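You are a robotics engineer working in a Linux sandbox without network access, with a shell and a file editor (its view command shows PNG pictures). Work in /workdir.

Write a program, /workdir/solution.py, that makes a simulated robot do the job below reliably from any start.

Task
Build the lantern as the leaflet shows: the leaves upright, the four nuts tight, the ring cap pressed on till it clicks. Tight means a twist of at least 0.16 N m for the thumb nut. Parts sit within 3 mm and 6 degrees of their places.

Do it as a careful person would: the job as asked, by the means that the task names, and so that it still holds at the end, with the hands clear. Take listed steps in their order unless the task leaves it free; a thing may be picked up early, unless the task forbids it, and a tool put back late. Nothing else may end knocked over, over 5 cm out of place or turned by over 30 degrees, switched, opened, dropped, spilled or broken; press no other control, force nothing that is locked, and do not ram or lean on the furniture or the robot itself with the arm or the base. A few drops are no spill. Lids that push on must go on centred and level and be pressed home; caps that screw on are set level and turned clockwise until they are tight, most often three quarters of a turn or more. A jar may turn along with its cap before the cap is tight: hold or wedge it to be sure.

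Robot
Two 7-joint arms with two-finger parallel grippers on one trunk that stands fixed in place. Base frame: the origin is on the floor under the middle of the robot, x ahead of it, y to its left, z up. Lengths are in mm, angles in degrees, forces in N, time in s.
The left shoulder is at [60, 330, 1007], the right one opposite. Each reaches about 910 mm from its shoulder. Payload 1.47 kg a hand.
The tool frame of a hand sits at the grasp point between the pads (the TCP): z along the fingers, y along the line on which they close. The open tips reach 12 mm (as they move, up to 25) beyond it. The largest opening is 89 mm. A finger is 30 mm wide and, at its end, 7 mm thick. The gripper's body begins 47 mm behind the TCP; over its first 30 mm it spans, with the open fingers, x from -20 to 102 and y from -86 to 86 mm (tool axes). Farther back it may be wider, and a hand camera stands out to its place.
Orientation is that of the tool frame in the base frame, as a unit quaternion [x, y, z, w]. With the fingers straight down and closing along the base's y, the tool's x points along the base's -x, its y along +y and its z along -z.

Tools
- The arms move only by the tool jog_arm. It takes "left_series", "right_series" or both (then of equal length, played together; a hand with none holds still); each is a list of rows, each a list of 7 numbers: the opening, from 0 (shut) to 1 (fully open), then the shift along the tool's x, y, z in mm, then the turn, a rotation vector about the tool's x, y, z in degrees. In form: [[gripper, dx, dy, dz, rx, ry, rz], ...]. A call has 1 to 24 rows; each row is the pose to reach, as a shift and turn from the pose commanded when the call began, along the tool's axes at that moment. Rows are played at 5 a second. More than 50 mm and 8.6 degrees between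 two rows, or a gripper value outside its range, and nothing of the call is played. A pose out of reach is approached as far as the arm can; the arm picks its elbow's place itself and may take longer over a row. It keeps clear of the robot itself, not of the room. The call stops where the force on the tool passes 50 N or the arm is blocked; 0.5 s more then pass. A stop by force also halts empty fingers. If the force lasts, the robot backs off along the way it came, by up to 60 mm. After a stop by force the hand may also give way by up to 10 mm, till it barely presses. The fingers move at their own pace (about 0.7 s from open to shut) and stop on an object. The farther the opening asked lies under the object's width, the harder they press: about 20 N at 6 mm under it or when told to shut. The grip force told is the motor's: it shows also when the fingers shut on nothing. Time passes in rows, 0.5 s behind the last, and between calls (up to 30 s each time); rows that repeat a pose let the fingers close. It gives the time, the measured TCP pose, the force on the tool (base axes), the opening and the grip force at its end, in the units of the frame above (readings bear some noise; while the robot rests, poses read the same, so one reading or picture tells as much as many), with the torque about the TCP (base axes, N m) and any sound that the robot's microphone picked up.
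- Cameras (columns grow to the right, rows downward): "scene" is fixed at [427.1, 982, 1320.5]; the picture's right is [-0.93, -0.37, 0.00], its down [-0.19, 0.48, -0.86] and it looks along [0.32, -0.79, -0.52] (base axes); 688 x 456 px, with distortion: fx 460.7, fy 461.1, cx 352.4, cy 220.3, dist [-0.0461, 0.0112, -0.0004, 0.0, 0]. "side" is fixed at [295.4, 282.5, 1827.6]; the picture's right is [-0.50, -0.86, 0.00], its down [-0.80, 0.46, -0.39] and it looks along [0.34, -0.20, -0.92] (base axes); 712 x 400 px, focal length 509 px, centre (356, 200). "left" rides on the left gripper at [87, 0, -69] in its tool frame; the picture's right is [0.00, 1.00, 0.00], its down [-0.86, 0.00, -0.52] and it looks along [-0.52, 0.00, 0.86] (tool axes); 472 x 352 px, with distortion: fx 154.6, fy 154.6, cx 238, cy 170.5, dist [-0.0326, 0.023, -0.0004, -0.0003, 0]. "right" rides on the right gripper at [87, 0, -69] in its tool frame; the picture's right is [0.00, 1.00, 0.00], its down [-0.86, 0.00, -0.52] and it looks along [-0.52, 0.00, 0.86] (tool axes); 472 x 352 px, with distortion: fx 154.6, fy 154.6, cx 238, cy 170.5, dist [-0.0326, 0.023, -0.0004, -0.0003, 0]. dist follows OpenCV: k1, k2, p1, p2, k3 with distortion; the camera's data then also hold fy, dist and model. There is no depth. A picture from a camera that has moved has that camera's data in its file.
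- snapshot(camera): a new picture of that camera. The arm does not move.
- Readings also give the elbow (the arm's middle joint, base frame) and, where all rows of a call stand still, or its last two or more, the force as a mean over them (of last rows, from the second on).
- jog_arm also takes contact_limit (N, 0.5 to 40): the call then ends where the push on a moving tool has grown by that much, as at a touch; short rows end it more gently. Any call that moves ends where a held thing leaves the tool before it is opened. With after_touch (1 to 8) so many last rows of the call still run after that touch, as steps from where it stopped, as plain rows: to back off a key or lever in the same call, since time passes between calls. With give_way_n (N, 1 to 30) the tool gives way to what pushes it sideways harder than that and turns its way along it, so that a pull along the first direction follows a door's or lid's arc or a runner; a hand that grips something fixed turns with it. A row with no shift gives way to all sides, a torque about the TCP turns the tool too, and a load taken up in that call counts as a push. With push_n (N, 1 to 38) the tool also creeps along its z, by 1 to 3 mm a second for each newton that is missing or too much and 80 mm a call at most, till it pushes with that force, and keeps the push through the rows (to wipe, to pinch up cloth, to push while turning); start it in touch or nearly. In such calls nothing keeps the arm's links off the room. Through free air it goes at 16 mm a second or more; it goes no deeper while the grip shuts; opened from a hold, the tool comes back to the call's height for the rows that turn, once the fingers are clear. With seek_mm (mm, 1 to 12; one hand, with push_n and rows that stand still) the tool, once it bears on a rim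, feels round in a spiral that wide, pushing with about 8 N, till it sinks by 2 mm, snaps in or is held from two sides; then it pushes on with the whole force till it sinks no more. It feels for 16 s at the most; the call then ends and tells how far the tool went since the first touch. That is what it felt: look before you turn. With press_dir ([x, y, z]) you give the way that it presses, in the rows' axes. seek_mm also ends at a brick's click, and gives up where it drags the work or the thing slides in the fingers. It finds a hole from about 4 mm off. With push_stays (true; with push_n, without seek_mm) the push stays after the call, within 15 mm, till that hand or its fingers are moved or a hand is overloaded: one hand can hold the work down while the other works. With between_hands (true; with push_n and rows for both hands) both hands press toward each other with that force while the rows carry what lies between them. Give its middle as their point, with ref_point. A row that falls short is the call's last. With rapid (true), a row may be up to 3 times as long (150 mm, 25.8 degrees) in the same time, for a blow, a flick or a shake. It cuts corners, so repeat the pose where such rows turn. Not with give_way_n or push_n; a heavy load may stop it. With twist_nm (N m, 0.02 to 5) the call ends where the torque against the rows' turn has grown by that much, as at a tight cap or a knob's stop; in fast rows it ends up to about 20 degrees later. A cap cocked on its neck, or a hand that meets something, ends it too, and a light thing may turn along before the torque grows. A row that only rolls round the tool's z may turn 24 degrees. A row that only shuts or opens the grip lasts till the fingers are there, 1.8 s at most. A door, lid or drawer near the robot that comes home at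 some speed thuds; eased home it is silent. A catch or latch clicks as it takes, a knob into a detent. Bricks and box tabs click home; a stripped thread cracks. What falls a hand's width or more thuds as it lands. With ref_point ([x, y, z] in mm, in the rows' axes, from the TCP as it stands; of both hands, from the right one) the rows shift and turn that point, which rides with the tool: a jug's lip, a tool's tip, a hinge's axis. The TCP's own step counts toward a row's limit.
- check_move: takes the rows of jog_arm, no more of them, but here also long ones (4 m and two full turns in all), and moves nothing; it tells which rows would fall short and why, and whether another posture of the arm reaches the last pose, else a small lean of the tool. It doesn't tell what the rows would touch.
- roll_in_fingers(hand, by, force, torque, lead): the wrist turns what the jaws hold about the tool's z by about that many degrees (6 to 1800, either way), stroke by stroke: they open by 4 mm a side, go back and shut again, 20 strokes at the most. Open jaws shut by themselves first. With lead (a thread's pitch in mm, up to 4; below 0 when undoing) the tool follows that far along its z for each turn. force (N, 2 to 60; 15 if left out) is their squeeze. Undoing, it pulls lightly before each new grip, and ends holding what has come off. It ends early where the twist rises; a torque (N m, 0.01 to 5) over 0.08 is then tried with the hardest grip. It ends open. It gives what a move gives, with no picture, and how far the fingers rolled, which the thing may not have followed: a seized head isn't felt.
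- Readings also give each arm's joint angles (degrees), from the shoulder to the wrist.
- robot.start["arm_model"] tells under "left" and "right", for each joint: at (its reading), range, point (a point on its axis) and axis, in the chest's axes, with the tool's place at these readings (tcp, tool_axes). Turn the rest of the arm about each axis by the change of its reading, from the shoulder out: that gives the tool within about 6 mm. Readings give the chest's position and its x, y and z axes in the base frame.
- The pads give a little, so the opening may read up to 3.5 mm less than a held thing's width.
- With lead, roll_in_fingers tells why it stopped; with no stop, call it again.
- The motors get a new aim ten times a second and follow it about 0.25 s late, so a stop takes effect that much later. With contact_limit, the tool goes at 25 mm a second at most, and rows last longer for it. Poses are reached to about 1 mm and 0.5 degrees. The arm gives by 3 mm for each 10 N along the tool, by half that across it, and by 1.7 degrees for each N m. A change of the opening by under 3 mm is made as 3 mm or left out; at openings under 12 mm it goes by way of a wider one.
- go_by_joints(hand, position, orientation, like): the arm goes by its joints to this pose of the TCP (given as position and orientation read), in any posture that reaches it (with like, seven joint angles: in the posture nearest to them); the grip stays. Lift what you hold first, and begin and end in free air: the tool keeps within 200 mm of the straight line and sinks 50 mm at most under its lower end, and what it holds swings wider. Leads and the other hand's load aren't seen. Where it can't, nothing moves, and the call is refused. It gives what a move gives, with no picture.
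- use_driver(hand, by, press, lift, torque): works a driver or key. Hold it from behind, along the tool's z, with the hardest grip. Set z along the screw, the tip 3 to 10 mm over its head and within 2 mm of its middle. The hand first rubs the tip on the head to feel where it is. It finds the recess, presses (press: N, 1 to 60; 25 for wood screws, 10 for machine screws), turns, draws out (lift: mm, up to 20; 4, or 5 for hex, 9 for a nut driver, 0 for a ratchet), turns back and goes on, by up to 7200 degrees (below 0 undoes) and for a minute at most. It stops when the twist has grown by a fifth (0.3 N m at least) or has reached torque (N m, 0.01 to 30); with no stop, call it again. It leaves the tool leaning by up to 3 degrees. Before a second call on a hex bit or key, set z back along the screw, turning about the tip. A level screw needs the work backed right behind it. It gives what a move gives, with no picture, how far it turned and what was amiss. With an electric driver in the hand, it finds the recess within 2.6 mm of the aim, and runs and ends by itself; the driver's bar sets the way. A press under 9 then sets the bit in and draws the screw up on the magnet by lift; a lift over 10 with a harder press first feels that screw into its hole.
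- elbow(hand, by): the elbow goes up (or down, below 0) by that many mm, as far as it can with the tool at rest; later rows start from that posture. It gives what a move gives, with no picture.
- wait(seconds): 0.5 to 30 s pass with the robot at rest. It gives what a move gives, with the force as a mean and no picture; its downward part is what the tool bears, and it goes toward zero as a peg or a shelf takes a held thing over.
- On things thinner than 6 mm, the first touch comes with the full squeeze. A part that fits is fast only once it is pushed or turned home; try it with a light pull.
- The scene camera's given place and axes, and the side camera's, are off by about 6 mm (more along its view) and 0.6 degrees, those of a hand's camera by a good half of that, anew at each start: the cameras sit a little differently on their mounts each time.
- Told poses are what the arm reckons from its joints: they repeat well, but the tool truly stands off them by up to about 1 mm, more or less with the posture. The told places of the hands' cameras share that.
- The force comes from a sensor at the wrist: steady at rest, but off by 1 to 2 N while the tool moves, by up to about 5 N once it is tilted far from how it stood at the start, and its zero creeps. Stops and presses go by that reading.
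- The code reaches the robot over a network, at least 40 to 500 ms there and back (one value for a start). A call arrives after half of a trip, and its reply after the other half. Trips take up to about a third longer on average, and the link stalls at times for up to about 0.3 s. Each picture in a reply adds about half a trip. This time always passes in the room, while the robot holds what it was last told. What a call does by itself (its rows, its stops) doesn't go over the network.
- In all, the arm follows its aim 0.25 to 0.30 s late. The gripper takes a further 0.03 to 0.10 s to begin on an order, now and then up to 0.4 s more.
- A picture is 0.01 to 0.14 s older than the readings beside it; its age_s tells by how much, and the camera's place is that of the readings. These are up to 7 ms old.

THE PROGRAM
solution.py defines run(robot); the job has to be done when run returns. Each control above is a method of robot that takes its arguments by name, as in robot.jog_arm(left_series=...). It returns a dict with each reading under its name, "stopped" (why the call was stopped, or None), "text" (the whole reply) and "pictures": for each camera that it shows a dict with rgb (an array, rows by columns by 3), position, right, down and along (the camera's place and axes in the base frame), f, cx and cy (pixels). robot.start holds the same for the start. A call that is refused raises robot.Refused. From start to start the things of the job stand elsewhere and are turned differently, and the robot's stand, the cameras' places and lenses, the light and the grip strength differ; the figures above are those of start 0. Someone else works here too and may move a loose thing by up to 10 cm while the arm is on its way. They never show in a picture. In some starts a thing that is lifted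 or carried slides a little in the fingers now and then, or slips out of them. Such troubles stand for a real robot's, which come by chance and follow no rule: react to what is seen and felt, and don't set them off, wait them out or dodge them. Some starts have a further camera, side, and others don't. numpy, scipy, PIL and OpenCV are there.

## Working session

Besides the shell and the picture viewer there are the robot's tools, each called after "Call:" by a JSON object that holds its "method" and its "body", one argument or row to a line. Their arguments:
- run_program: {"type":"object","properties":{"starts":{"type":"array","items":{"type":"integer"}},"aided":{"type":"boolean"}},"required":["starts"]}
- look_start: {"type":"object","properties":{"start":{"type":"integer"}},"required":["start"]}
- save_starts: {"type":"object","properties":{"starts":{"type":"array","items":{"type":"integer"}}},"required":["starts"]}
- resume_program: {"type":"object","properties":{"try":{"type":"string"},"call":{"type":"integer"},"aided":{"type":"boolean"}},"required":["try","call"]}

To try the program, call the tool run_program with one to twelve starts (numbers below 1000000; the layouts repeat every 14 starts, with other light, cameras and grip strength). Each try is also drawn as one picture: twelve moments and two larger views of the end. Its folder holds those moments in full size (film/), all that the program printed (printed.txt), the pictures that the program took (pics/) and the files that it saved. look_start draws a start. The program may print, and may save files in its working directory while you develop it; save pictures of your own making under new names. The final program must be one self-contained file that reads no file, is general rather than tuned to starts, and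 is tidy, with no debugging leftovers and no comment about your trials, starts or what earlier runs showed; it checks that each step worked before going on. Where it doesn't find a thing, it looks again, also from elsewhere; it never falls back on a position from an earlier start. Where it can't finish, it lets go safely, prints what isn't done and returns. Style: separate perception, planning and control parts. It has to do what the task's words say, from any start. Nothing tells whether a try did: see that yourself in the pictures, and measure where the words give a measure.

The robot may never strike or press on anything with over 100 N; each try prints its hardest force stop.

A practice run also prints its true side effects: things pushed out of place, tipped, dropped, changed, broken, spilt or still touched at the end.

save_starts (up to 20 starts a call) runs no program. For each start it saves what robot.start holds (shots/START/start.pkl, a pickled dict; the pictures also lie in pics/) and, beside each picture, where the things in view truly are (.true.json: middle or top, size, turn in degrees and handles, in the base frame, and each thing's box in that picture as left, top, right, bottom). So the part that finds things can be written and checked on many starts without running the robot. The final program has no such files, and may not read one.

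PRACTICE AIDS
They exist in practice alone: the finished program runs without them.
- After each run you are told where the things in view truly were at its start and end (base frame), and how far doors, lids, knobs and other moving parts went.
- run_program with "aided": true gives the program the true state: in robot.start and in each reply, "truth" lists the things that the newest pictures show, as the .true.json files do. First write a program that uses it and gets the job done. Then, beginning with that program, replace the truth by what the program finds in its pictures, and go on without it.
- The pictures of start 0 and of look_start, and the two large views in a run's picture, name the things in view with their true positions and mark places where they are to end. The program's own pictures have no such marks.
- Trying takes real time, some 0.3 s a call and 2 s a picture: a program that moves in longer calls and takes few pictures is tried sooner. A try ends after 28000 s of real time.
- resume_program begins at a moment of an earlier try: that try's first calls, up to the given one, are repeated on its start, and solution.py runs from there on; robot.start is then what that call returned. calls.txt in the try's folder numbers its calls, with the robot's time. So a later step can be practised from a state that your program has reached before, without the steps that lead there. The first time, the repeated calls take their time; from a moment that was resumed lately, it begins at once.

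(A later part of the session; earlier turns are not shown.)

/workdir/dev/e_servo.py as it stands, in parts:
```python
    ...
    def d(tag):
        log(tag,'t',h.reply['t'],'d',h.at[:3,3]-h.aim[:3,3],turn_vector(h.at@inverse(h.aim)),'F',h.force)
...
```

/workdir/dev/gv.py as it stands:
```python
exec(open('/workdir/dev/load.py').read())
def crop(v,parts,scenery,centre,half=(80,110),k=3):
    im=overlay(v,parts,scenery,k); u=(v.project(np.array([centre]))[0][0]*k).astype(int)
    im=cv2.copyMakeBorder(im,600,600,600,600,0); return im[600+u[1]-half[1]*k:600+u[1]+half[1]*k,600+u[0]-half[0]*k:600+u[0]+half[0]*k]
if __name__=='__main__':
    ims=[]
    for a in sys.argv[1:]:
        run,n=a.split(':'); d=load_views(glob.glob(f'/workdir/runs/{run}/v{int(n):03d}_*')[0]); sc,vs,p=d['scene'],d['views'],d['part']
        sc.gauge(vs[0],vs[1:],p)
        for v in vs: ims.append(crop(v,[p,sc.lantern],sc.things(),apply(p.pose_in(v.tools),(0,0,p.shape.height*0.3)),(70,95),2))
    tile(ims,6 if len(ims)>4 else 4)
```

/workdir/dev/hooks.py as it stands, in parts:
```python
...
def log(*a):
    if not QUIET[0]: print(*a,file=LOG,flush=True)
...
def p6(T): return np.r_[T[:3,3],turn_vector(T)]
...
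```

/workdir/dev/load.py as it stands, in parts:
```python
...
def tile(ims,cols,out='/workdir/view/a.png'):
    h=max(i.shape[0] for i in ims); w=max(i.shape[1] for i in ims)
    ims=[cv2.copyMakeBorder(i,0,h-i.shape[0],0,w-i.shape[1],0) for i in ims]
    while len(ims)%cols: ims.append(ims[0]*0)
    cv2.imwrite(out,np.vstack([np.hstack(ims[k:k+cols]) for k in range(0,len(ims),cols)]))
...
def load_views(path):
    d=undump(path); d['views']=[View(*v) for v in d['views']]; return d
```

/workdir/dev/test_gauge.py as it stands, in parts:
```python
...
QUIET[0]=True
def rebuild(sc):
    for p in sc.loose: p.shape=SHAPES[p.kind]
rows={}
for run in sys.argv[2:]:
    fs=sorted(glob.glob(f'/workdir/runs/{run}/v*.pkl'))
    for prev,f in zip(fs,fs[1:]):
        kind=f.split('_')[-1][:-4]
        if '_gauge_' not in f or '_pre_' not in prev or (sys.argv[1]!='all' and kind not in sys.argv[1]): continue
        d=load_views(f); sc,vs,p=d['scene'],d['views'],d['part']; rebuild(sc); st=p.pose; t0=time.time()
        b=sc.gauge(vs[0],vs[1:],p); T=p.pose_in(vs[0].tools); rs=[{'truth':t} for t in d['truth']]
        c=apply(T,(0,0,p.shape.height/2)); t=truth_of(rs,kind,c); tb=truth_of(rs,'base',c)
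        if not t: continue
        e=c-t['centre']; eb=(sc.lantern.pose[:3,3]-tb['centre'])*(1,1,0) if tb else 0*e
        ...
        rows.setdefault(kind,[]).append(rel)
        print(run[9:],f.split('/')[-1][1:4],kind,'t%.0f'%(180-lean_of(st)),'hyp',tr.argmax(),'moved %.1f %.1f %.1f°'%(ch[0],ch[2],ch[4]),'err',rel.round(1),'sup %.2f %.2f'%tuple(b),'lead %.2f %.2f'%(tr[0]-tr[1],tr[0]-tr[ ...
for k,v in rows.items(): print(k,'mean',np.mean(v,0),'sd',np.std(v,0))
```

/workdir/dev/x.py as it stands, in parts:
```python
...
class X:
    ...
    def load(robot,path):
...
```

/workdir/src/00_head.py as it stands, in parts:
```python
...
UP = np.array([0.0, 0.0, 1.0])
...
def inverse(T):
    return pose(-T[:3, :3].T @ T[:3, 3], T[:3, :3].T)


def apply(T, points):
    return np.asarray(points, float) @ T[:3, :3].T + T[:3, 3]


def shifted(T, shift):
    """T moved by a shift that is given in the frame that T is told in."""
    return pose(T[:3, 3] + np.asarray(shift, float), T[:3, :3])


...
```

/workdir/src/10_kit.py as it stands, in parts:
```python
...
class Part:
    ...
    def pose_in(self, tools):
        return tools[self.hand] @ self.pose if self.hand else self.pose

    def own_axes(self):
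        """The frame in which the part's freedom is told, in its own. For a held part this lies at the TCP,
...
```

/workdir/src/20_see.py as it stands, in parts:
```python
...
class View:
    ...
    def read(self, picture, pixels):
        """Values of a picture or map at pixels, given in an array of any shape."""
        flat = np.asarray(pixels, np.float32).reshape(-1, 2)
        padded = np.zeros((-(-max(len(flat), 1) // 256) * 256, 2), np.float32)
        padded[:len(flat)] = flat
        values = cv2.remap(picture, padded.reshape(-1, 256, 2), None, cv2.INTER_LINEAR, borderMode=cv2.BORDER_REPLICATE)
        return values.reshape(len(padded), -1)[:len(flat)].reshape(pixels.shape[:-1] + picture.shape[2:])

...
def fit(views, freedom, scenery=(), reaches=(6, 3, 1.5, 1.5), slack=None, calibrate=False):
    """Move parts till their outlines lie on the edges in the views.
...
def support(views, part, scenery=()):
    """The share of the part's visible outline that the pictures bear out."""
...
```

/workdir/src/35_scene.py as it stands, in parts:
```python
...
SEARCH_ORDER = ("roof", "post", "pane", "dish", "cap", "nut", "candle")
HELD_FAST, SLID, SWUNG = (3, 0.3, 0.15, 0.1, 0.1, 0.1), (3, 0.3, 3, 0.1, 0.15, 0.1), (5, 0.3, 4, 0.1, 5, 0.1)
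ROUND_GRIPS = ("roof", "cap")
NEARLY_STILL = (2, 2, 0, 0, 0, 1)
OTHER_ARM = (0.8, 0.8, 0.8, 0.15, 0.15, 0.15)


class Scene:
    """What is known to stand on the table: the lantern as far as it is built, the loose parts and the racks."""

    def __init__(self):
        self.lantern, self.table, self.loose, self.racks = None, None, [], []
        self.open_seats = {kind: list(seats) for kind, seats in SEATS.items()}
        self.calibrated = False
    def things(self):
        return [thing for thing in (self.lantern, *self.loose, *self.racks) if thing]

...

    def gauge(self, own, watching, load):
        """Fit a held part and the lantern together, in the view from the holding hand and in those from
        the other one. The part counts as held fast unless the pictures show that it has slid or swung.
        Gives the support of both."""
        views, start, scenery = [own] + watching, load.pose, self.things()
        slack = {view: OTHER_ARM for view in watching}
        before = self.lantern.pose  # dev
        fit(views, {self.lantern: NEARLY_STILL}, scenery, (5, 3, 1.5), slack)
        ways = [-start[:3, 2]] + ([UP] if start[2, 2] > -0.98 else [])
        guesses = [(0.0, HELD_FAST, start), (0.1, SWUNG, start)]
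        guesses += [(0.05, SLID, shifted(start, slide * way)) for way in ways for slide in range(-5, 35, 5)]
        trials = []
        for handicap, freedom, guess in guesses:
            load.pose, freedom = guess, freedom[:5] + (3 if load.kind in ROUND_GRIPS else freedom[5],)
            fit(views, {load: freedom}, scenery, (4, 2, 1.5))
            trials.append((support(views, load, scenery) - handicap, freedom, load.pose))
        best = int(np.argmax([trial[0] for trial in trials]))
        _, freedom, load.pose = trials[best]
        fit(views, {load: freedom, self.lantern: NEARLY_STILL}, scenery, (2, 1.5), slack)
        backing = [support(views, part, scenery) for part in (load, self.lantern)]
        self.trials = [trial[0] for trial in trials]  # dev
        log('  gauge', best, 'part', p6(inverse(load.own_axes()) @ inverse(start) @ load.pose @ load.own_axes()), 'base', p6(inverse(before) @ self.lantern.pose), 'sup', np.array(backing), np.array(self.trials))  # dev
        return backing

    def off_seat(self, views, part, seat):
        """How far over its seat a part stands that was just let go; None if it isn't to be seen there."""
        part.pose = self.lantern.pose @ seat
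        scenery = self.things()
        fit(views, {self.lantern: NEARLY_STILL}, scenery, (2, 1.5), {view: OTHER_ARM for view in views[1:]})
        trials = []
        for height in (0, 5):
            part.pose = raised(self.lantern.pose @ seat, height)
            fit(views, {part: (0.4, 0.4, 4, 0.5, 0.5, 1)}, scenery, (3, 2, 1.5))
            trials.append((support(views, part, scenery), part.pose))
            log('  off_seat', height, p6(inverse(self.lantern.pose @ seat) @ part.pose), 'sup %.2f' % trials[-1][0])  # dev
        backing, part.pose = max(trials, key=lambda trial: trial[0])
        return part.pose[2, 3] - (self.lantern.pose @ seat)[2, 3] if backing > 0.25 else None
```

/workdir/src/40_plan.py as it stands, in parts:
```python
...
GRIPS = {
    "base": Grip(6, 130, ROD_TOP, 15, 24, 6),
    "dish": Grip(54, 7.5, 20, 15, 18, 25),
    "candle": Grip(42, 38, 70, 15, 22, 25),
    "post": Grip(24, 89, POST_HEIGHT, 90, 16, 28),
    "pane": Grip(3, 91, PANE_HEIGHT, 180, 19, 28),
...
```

View /workdir/view/a.png

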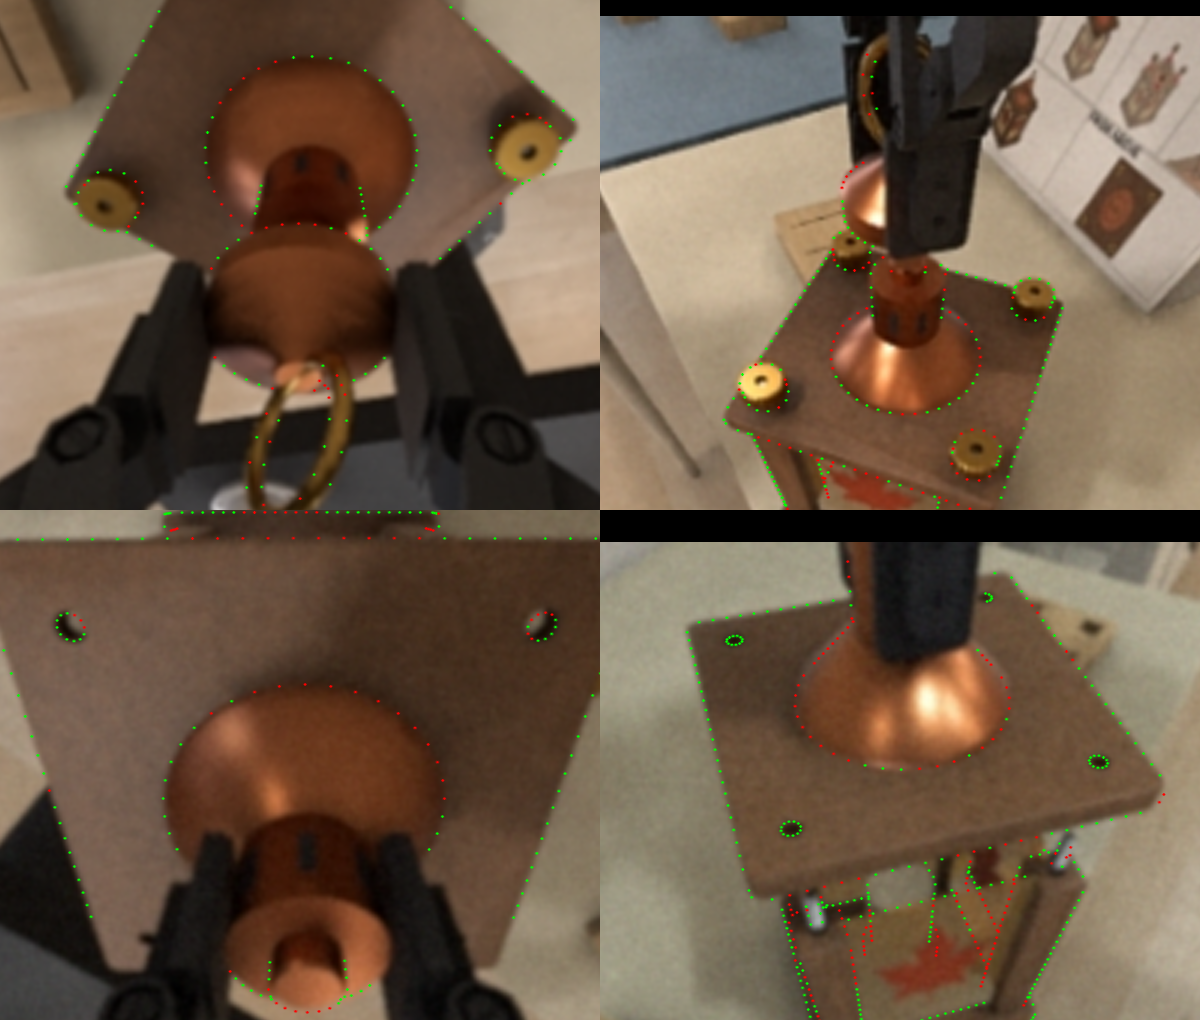

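```bash
cd /workdir; cp -r src dev/old/src_v2; python3 - <<'EOF'
import re
p='/workdir/src/35_scene.py'; s=open(p).read()
s=s.replace('''HELD_FAST, SLID, SWUNG = (3, 0.3, 0.15, 0.1, 0.1, 0.1), (3, 0.3, 3, 0.1, 0.15, 0.1), (5, 0.3, 4, 0.1, 5, 0.1)
ROUND_GRIPS = ("roof", "cap")
NEARLY_STILL = (2, 2, 0, 0, 0, 1)
OTHER_ARM = (0.8, 0.8, 0.8, 0.15, 0.15, 0.15)
''','''NEARLY_STILL = (2, 2, 0, 0, 0, 1)
OTHER_ARM = (0.8, 0.8, 0.8, 0.15, 0.15, 0.15)
LEAST_SLIDE = 4.5


def in_hand_freedom(kind, slid=False, swung=False):
    """How far a held part may be off. The hand that takes a pane can't see where along it the fingers are."""
    along = 4 if kind == "pane" or swung else 0.3 if slid else 1.2
    return along, 0.3, 3 if slid or swung else 0.15, 0.1, 5 if swung else 0.1, 3 if kind in ("roof", "cap") else 0.1
''')
a=s.index('    def gauge('); b=s.index('    def off_seat(')
s=s[:a]+'''    def gauge(self, own, watching, load, most_slide):
        """Fit a held part and the lantern together, in the view from the holding hand and in those from
        the other one. The part counts as held fast unless the pictures show that it has slid or swung.
        Gives the support of both."""
        views, start, scenery = [own] + watching, load.pose, self.things()
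        slack = {view: OTHER_ARM for view in watching}
        before = self.lantern.pose  # dev
        fit(views, {self.lantern: NEARLY_STILL}, scenery, (5, 3, 1.5), slack)
        ways = [-start[:3, 2]] + ([UP] if start[2, 2] > -0.98 else [])
        guesses = [(0.0, start, in_hand_freedom(load.kind))]
        guesses += [(0.15, start, in_hand_freedom(load.kind, swung=True))]
        guesses += [(0.06, shifted(start, slide * way), in_hand_freedom(load.kind, slid=True))
                    for way in ways for slide in np.arange(LEAST_SLIDE + 2, most_slide, 4)]
        trials = []
        for handicap, guess, freedom in guesses:
            load.pose = guess
            fit(views, {load: freedom}, scenery, (4, 2, 1.5))
            if guess is start or abs((load.pose - start)[:3, 3] @ start[:3, 2]) > LEAST_SLIDE:
                trials.append((support(views, load, scenery) - handicap, freedom, load.pose))
        best = int(np.argmax([trial[0] for trial in trials]))
        _, freedom, load.pose = trials[best]
        fit(views, {load: freedom, self.lantern: NEARLY_STILL}, scenery, (2, 1.5), slack)
        backing = [support(views, part, scenery) for part in (load, self.lantern)]
        self.trials = [trial[0] for trial in trials]  # dev
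        log('  gauge', best, 'part', p6(inverse(load.own_axes()) @ inverse(start) @ load.pose @ load.own_axes()), 'base', p6(inverse(before) @ self.lantern.pose), 'sup', np.array(backing), np.array(self.trials))  # dev
        return backing

'''+s[b:]
open(p,'w').write(s)
p='/workdir/dev/test_gauge.py'; s=open(p).read()
s=s.replace("rebuild(sc); st=p.pose;","""rebuild(sc)
        L=open(f'/workdir/runs/{run}/log.txt').read()
        if run<'014':
            sh=L[:L.index('  '+f.split('/')[-1][:4]+' ')].split('  shut')[-1]; dd=np.array(sh.split('d [')[1].split(']')[0].split(),float)
            dd=load_views(prev)['views'][0].tools[p.hand][:3,:3].T@dd; p.pose=shifted(p.pose,-dd*(1,0,1))
        st=p.pose;""").replace("sc.gauge(vs[0],vs[1:],p)","sc.gauge(vs[0],vs[1:],p,GRIPS[kind].top-GRIPS[kind].tip_height)").replace("if not t: continue","if not t or np.linalg.norm(c-t['centre'])>60: continue").replace("tr[0]-tr[2:].max()","tr[0]-tr[2:].max(initial=0)")
open(p,'w').write(s)
EOF
python3 dev/test_gauge.py all 013_start0 013_start1 013_start3 013_start8 2>&1 | awk '/mean/ || $6!="0" || /post|nut/'
```

```text
0 016 post t6 hyp 0 moved 0.7 -0.0 -0.0° err [-0.9  0.2 -0.2] sup 0.77 0.86 lead 0.16 0.22 0.6s
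0 019 post t30 hyp 0 moved -0.6 0.0 -0.0° err [-0.2  0.1 -0.9] sup 0.63 0.75 lead 0.07 0.17 0.7s
0 022 post t0 hyp 0 moved 0.8 0.0 -0.0° err [ 0.   0.2 -0.8] sup 0.75 0.73 lead 0.16 0.29 0.7s
0 026 post t30 hyp 0 moved -1.0 0.0 0.0° err [ 0.9  0.4 -0.7] sup 0.58 0.77 lead 0.14 0.24 1.0s
0 035 pane t0 hyp 1 moved -3.2 2.0 0.8° err [0.9 0.5 1.1] sup 0.94 0.68 lead -0.07 0.06 0.6s
0 046 nut t0 hyp 0 moved 1.0 -0.0 0.0° err [-0.1  0.8 -0.3] sup 0.91 0.67 lead 0.07 0.83 0.5s
0 053 nut t0 hyp 0 moved 1.6 -0.0 0.0° err [-0.8  0.7 -0.7] sup 1.00 0.62 lead 0.14 0.95 0.3s
0 058 nut t0 hyp 0 moved 1.2 -0.0 0.0° err [ 1.1  0.2 -0.8] sup 0.88 0.69 lead 0.13 0.82 0.3s
1 019 post t6 hyp 0 moved 0.6 0.0 -0.0° err [-1.1 -1.   0.3] sup 0.75 0.87 lead 0.09 0.18 0.4s
1 022 post t30 hyp 0 moved -1.3 -0.1 -0.0° err [ 0.2  0.  -0.7] sup 0.51 0.84 lead 0.09 0.06 0.7s
1 025 post t30 hyp 0 moved -0.5 0.0 -0.0° err [ 0.1 -0.7 -0.5] sup 0.46 0.76 lead 0.10 0.08 0.7s
1 028 post t42 hyp 0 moved -1.8 0.0 0.1° err [-1.   0.2 -0.6] sup 0.72 0.67 lead 0.15 0.60 0.7s
3 017 post t0 hyp 0 moved 0.0 0.1 0.0° err [-0.2  0.5  0.2] sup 0.84 0.77 lead 0.18 0.27 0.5s
3 020 post t0 hyp 0 moved 0.5 0.1 0.0° err [-0.  -0.2 -0.1] sup 0.85 0.68 lead 0.12 0.33 0.4s
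3 023 post t18 hyp 0 moved -0.5 0.1 0.0° err [ 0.1 -0.8 -0.5] sup 0.66 0.75 lead 0.14 0.28 0.6s
3 026 post t12 hyp 0 moved -0.1 0.0 -0.0° err [-0.3  0.4  0.2] sup 0.51 0.81 lead 0.09 0.19 0.7s
3 033 pane t0 hyp 1 moved 4.1 2.0 -0.3° err [-0.7 -0.1  1.5] sup 0.65 0.61 lead -0.11 0.05 0.4s
3 037 pane t0 hyp 1 moved 0.2 1.6 0.0° err [2.2 0.8 1.4] sup 0.73 0.62 lead -0.03 0.07 0.5s
3 047 nut t0 hyp 0 moved 0.5 -0.0 0.0° err [-0.1  0.7 -0.4] sup 0.75 0.62 lead 0.08 0.71 0.3s
3 054 nut t0 hyp 0 moved -0.1 -0.0 0.0° err [ 0.6  0.3 -0.2] sup 0.86 0.69 lead 0.05 0.78 0.3s
3 057 nut t0 hyp 0 moved 0.9 -0.0 0.0° err [-0.4 -0.7 -0.6] sup 1.00 0.63 lead 0.20 0.94 0.3s
3 060 cap t0 hyp 1 moved 0.0 0.3 -3.1° err [1.4 0.9 0.2] sup 0.60 0.62 lead -0.09 0.33 0.3s
8 020 post t6 hyp 0 moved -0.3 -0.0 -0.0° err [-2.3 -0.2 -0.4] sup 0.76 0.82 lead 0.09 0.12 0.5s
8 023 post t0 hyp 3 moved 0.2 -11.9 -0.0° err [-2.7 -1.2  3.5] sup 0.60 0.68 lead 0.15 -0.10 0.4s
8 030 post t30 hyp 0 moved 0.3 0.0 -0.0° err [-2.2 -0.8 -0.8] sup 0.45 0.81 lead 0.02 0.07 0.7s
8 033 post t24 hyp 0 moved 1.5 -0.0 -0.0° err [-1.2  0.5  0.9] sup 0.39 0.77 lead 0.06 0.22 0.7s
8 036 pane t6 hyp 7 moved 0.1 -21.5 0.0° err [-1.3  0.5  0.3] sup 0.87 0.68 lead 0.14 -0.20 0.4s
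dish mean [-0.01  0.37 -0.32] sd [0.32 0.41 0.33]
candle mean [ 0.4  -0.08 -0.33] sd [0.41 0.21 0.36]
post mean [-0.68 -0.15 -0.08] sd [0.98 0.55 1.04]
pane mean [0.16 0.52 0.23] sd [0.98 0.44 0.81]
roof mean [ 0.85  1.33 -0.03] sd [0.25 0.08 0.59]
nut mean [ 0.04  0.33 -0.52] sd [0.61 0.52 0.24]
cap mean [1.27 0.93 0.01] sd [0.17 0.02 0.23]
```

```bash
cd /workdir; cat > /tmp/g3.py <<'EOF'
exec(open('/workdir/dev/gv.py').read().split("if __name__")[0])
ims=[]
for a in sys.argv[1:]:
    run,n=a.split(':'); d=load_views(glob.glob(f'/workdir/runs/{run}/v{int(n):03d}_*')[0]); sc,vs,p=d['scene'],d['views'],d['part']
    sc.gauge(vs[0],vs[1:],p,30)
    for v in vs: ims.append(crop(v,[p,sc.lantern],sc.things(),apply(p.pose_in(v.tools),(0,0,60)),(45,70) if v is vs[1] else (45,70),4) if v is vs[1] else crop(v,[p,sc.lantern],sc.things(),apply(p.pose_in(v.tools),(0,0,0)),(60,140),2))
tile(ims,4)
EOF
python3 /tmp/g3.py 013_start0:35 013_start3:37 | cut -c1-200
```

```text
  gauge 1 part [-3.96  0.45  2.61  0.01  0.76 -0.05] base [ 0.04  0.73 -0.   -0.    0.   -0.21] sup [0.94 0.68] [0.7  0.79 0.59 0.57 0.55 0.58 0.55]
  gauge 1 part [ 0.63 -0.45  1.86 -0.06  0.02  0.03] base [-0.74  0.6  -0.   -0.    0.   -0.35] sup [0.72 0.62] [0.53 0.58 0.44 0.43 0.44 0.44 0.45 0.47]
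```

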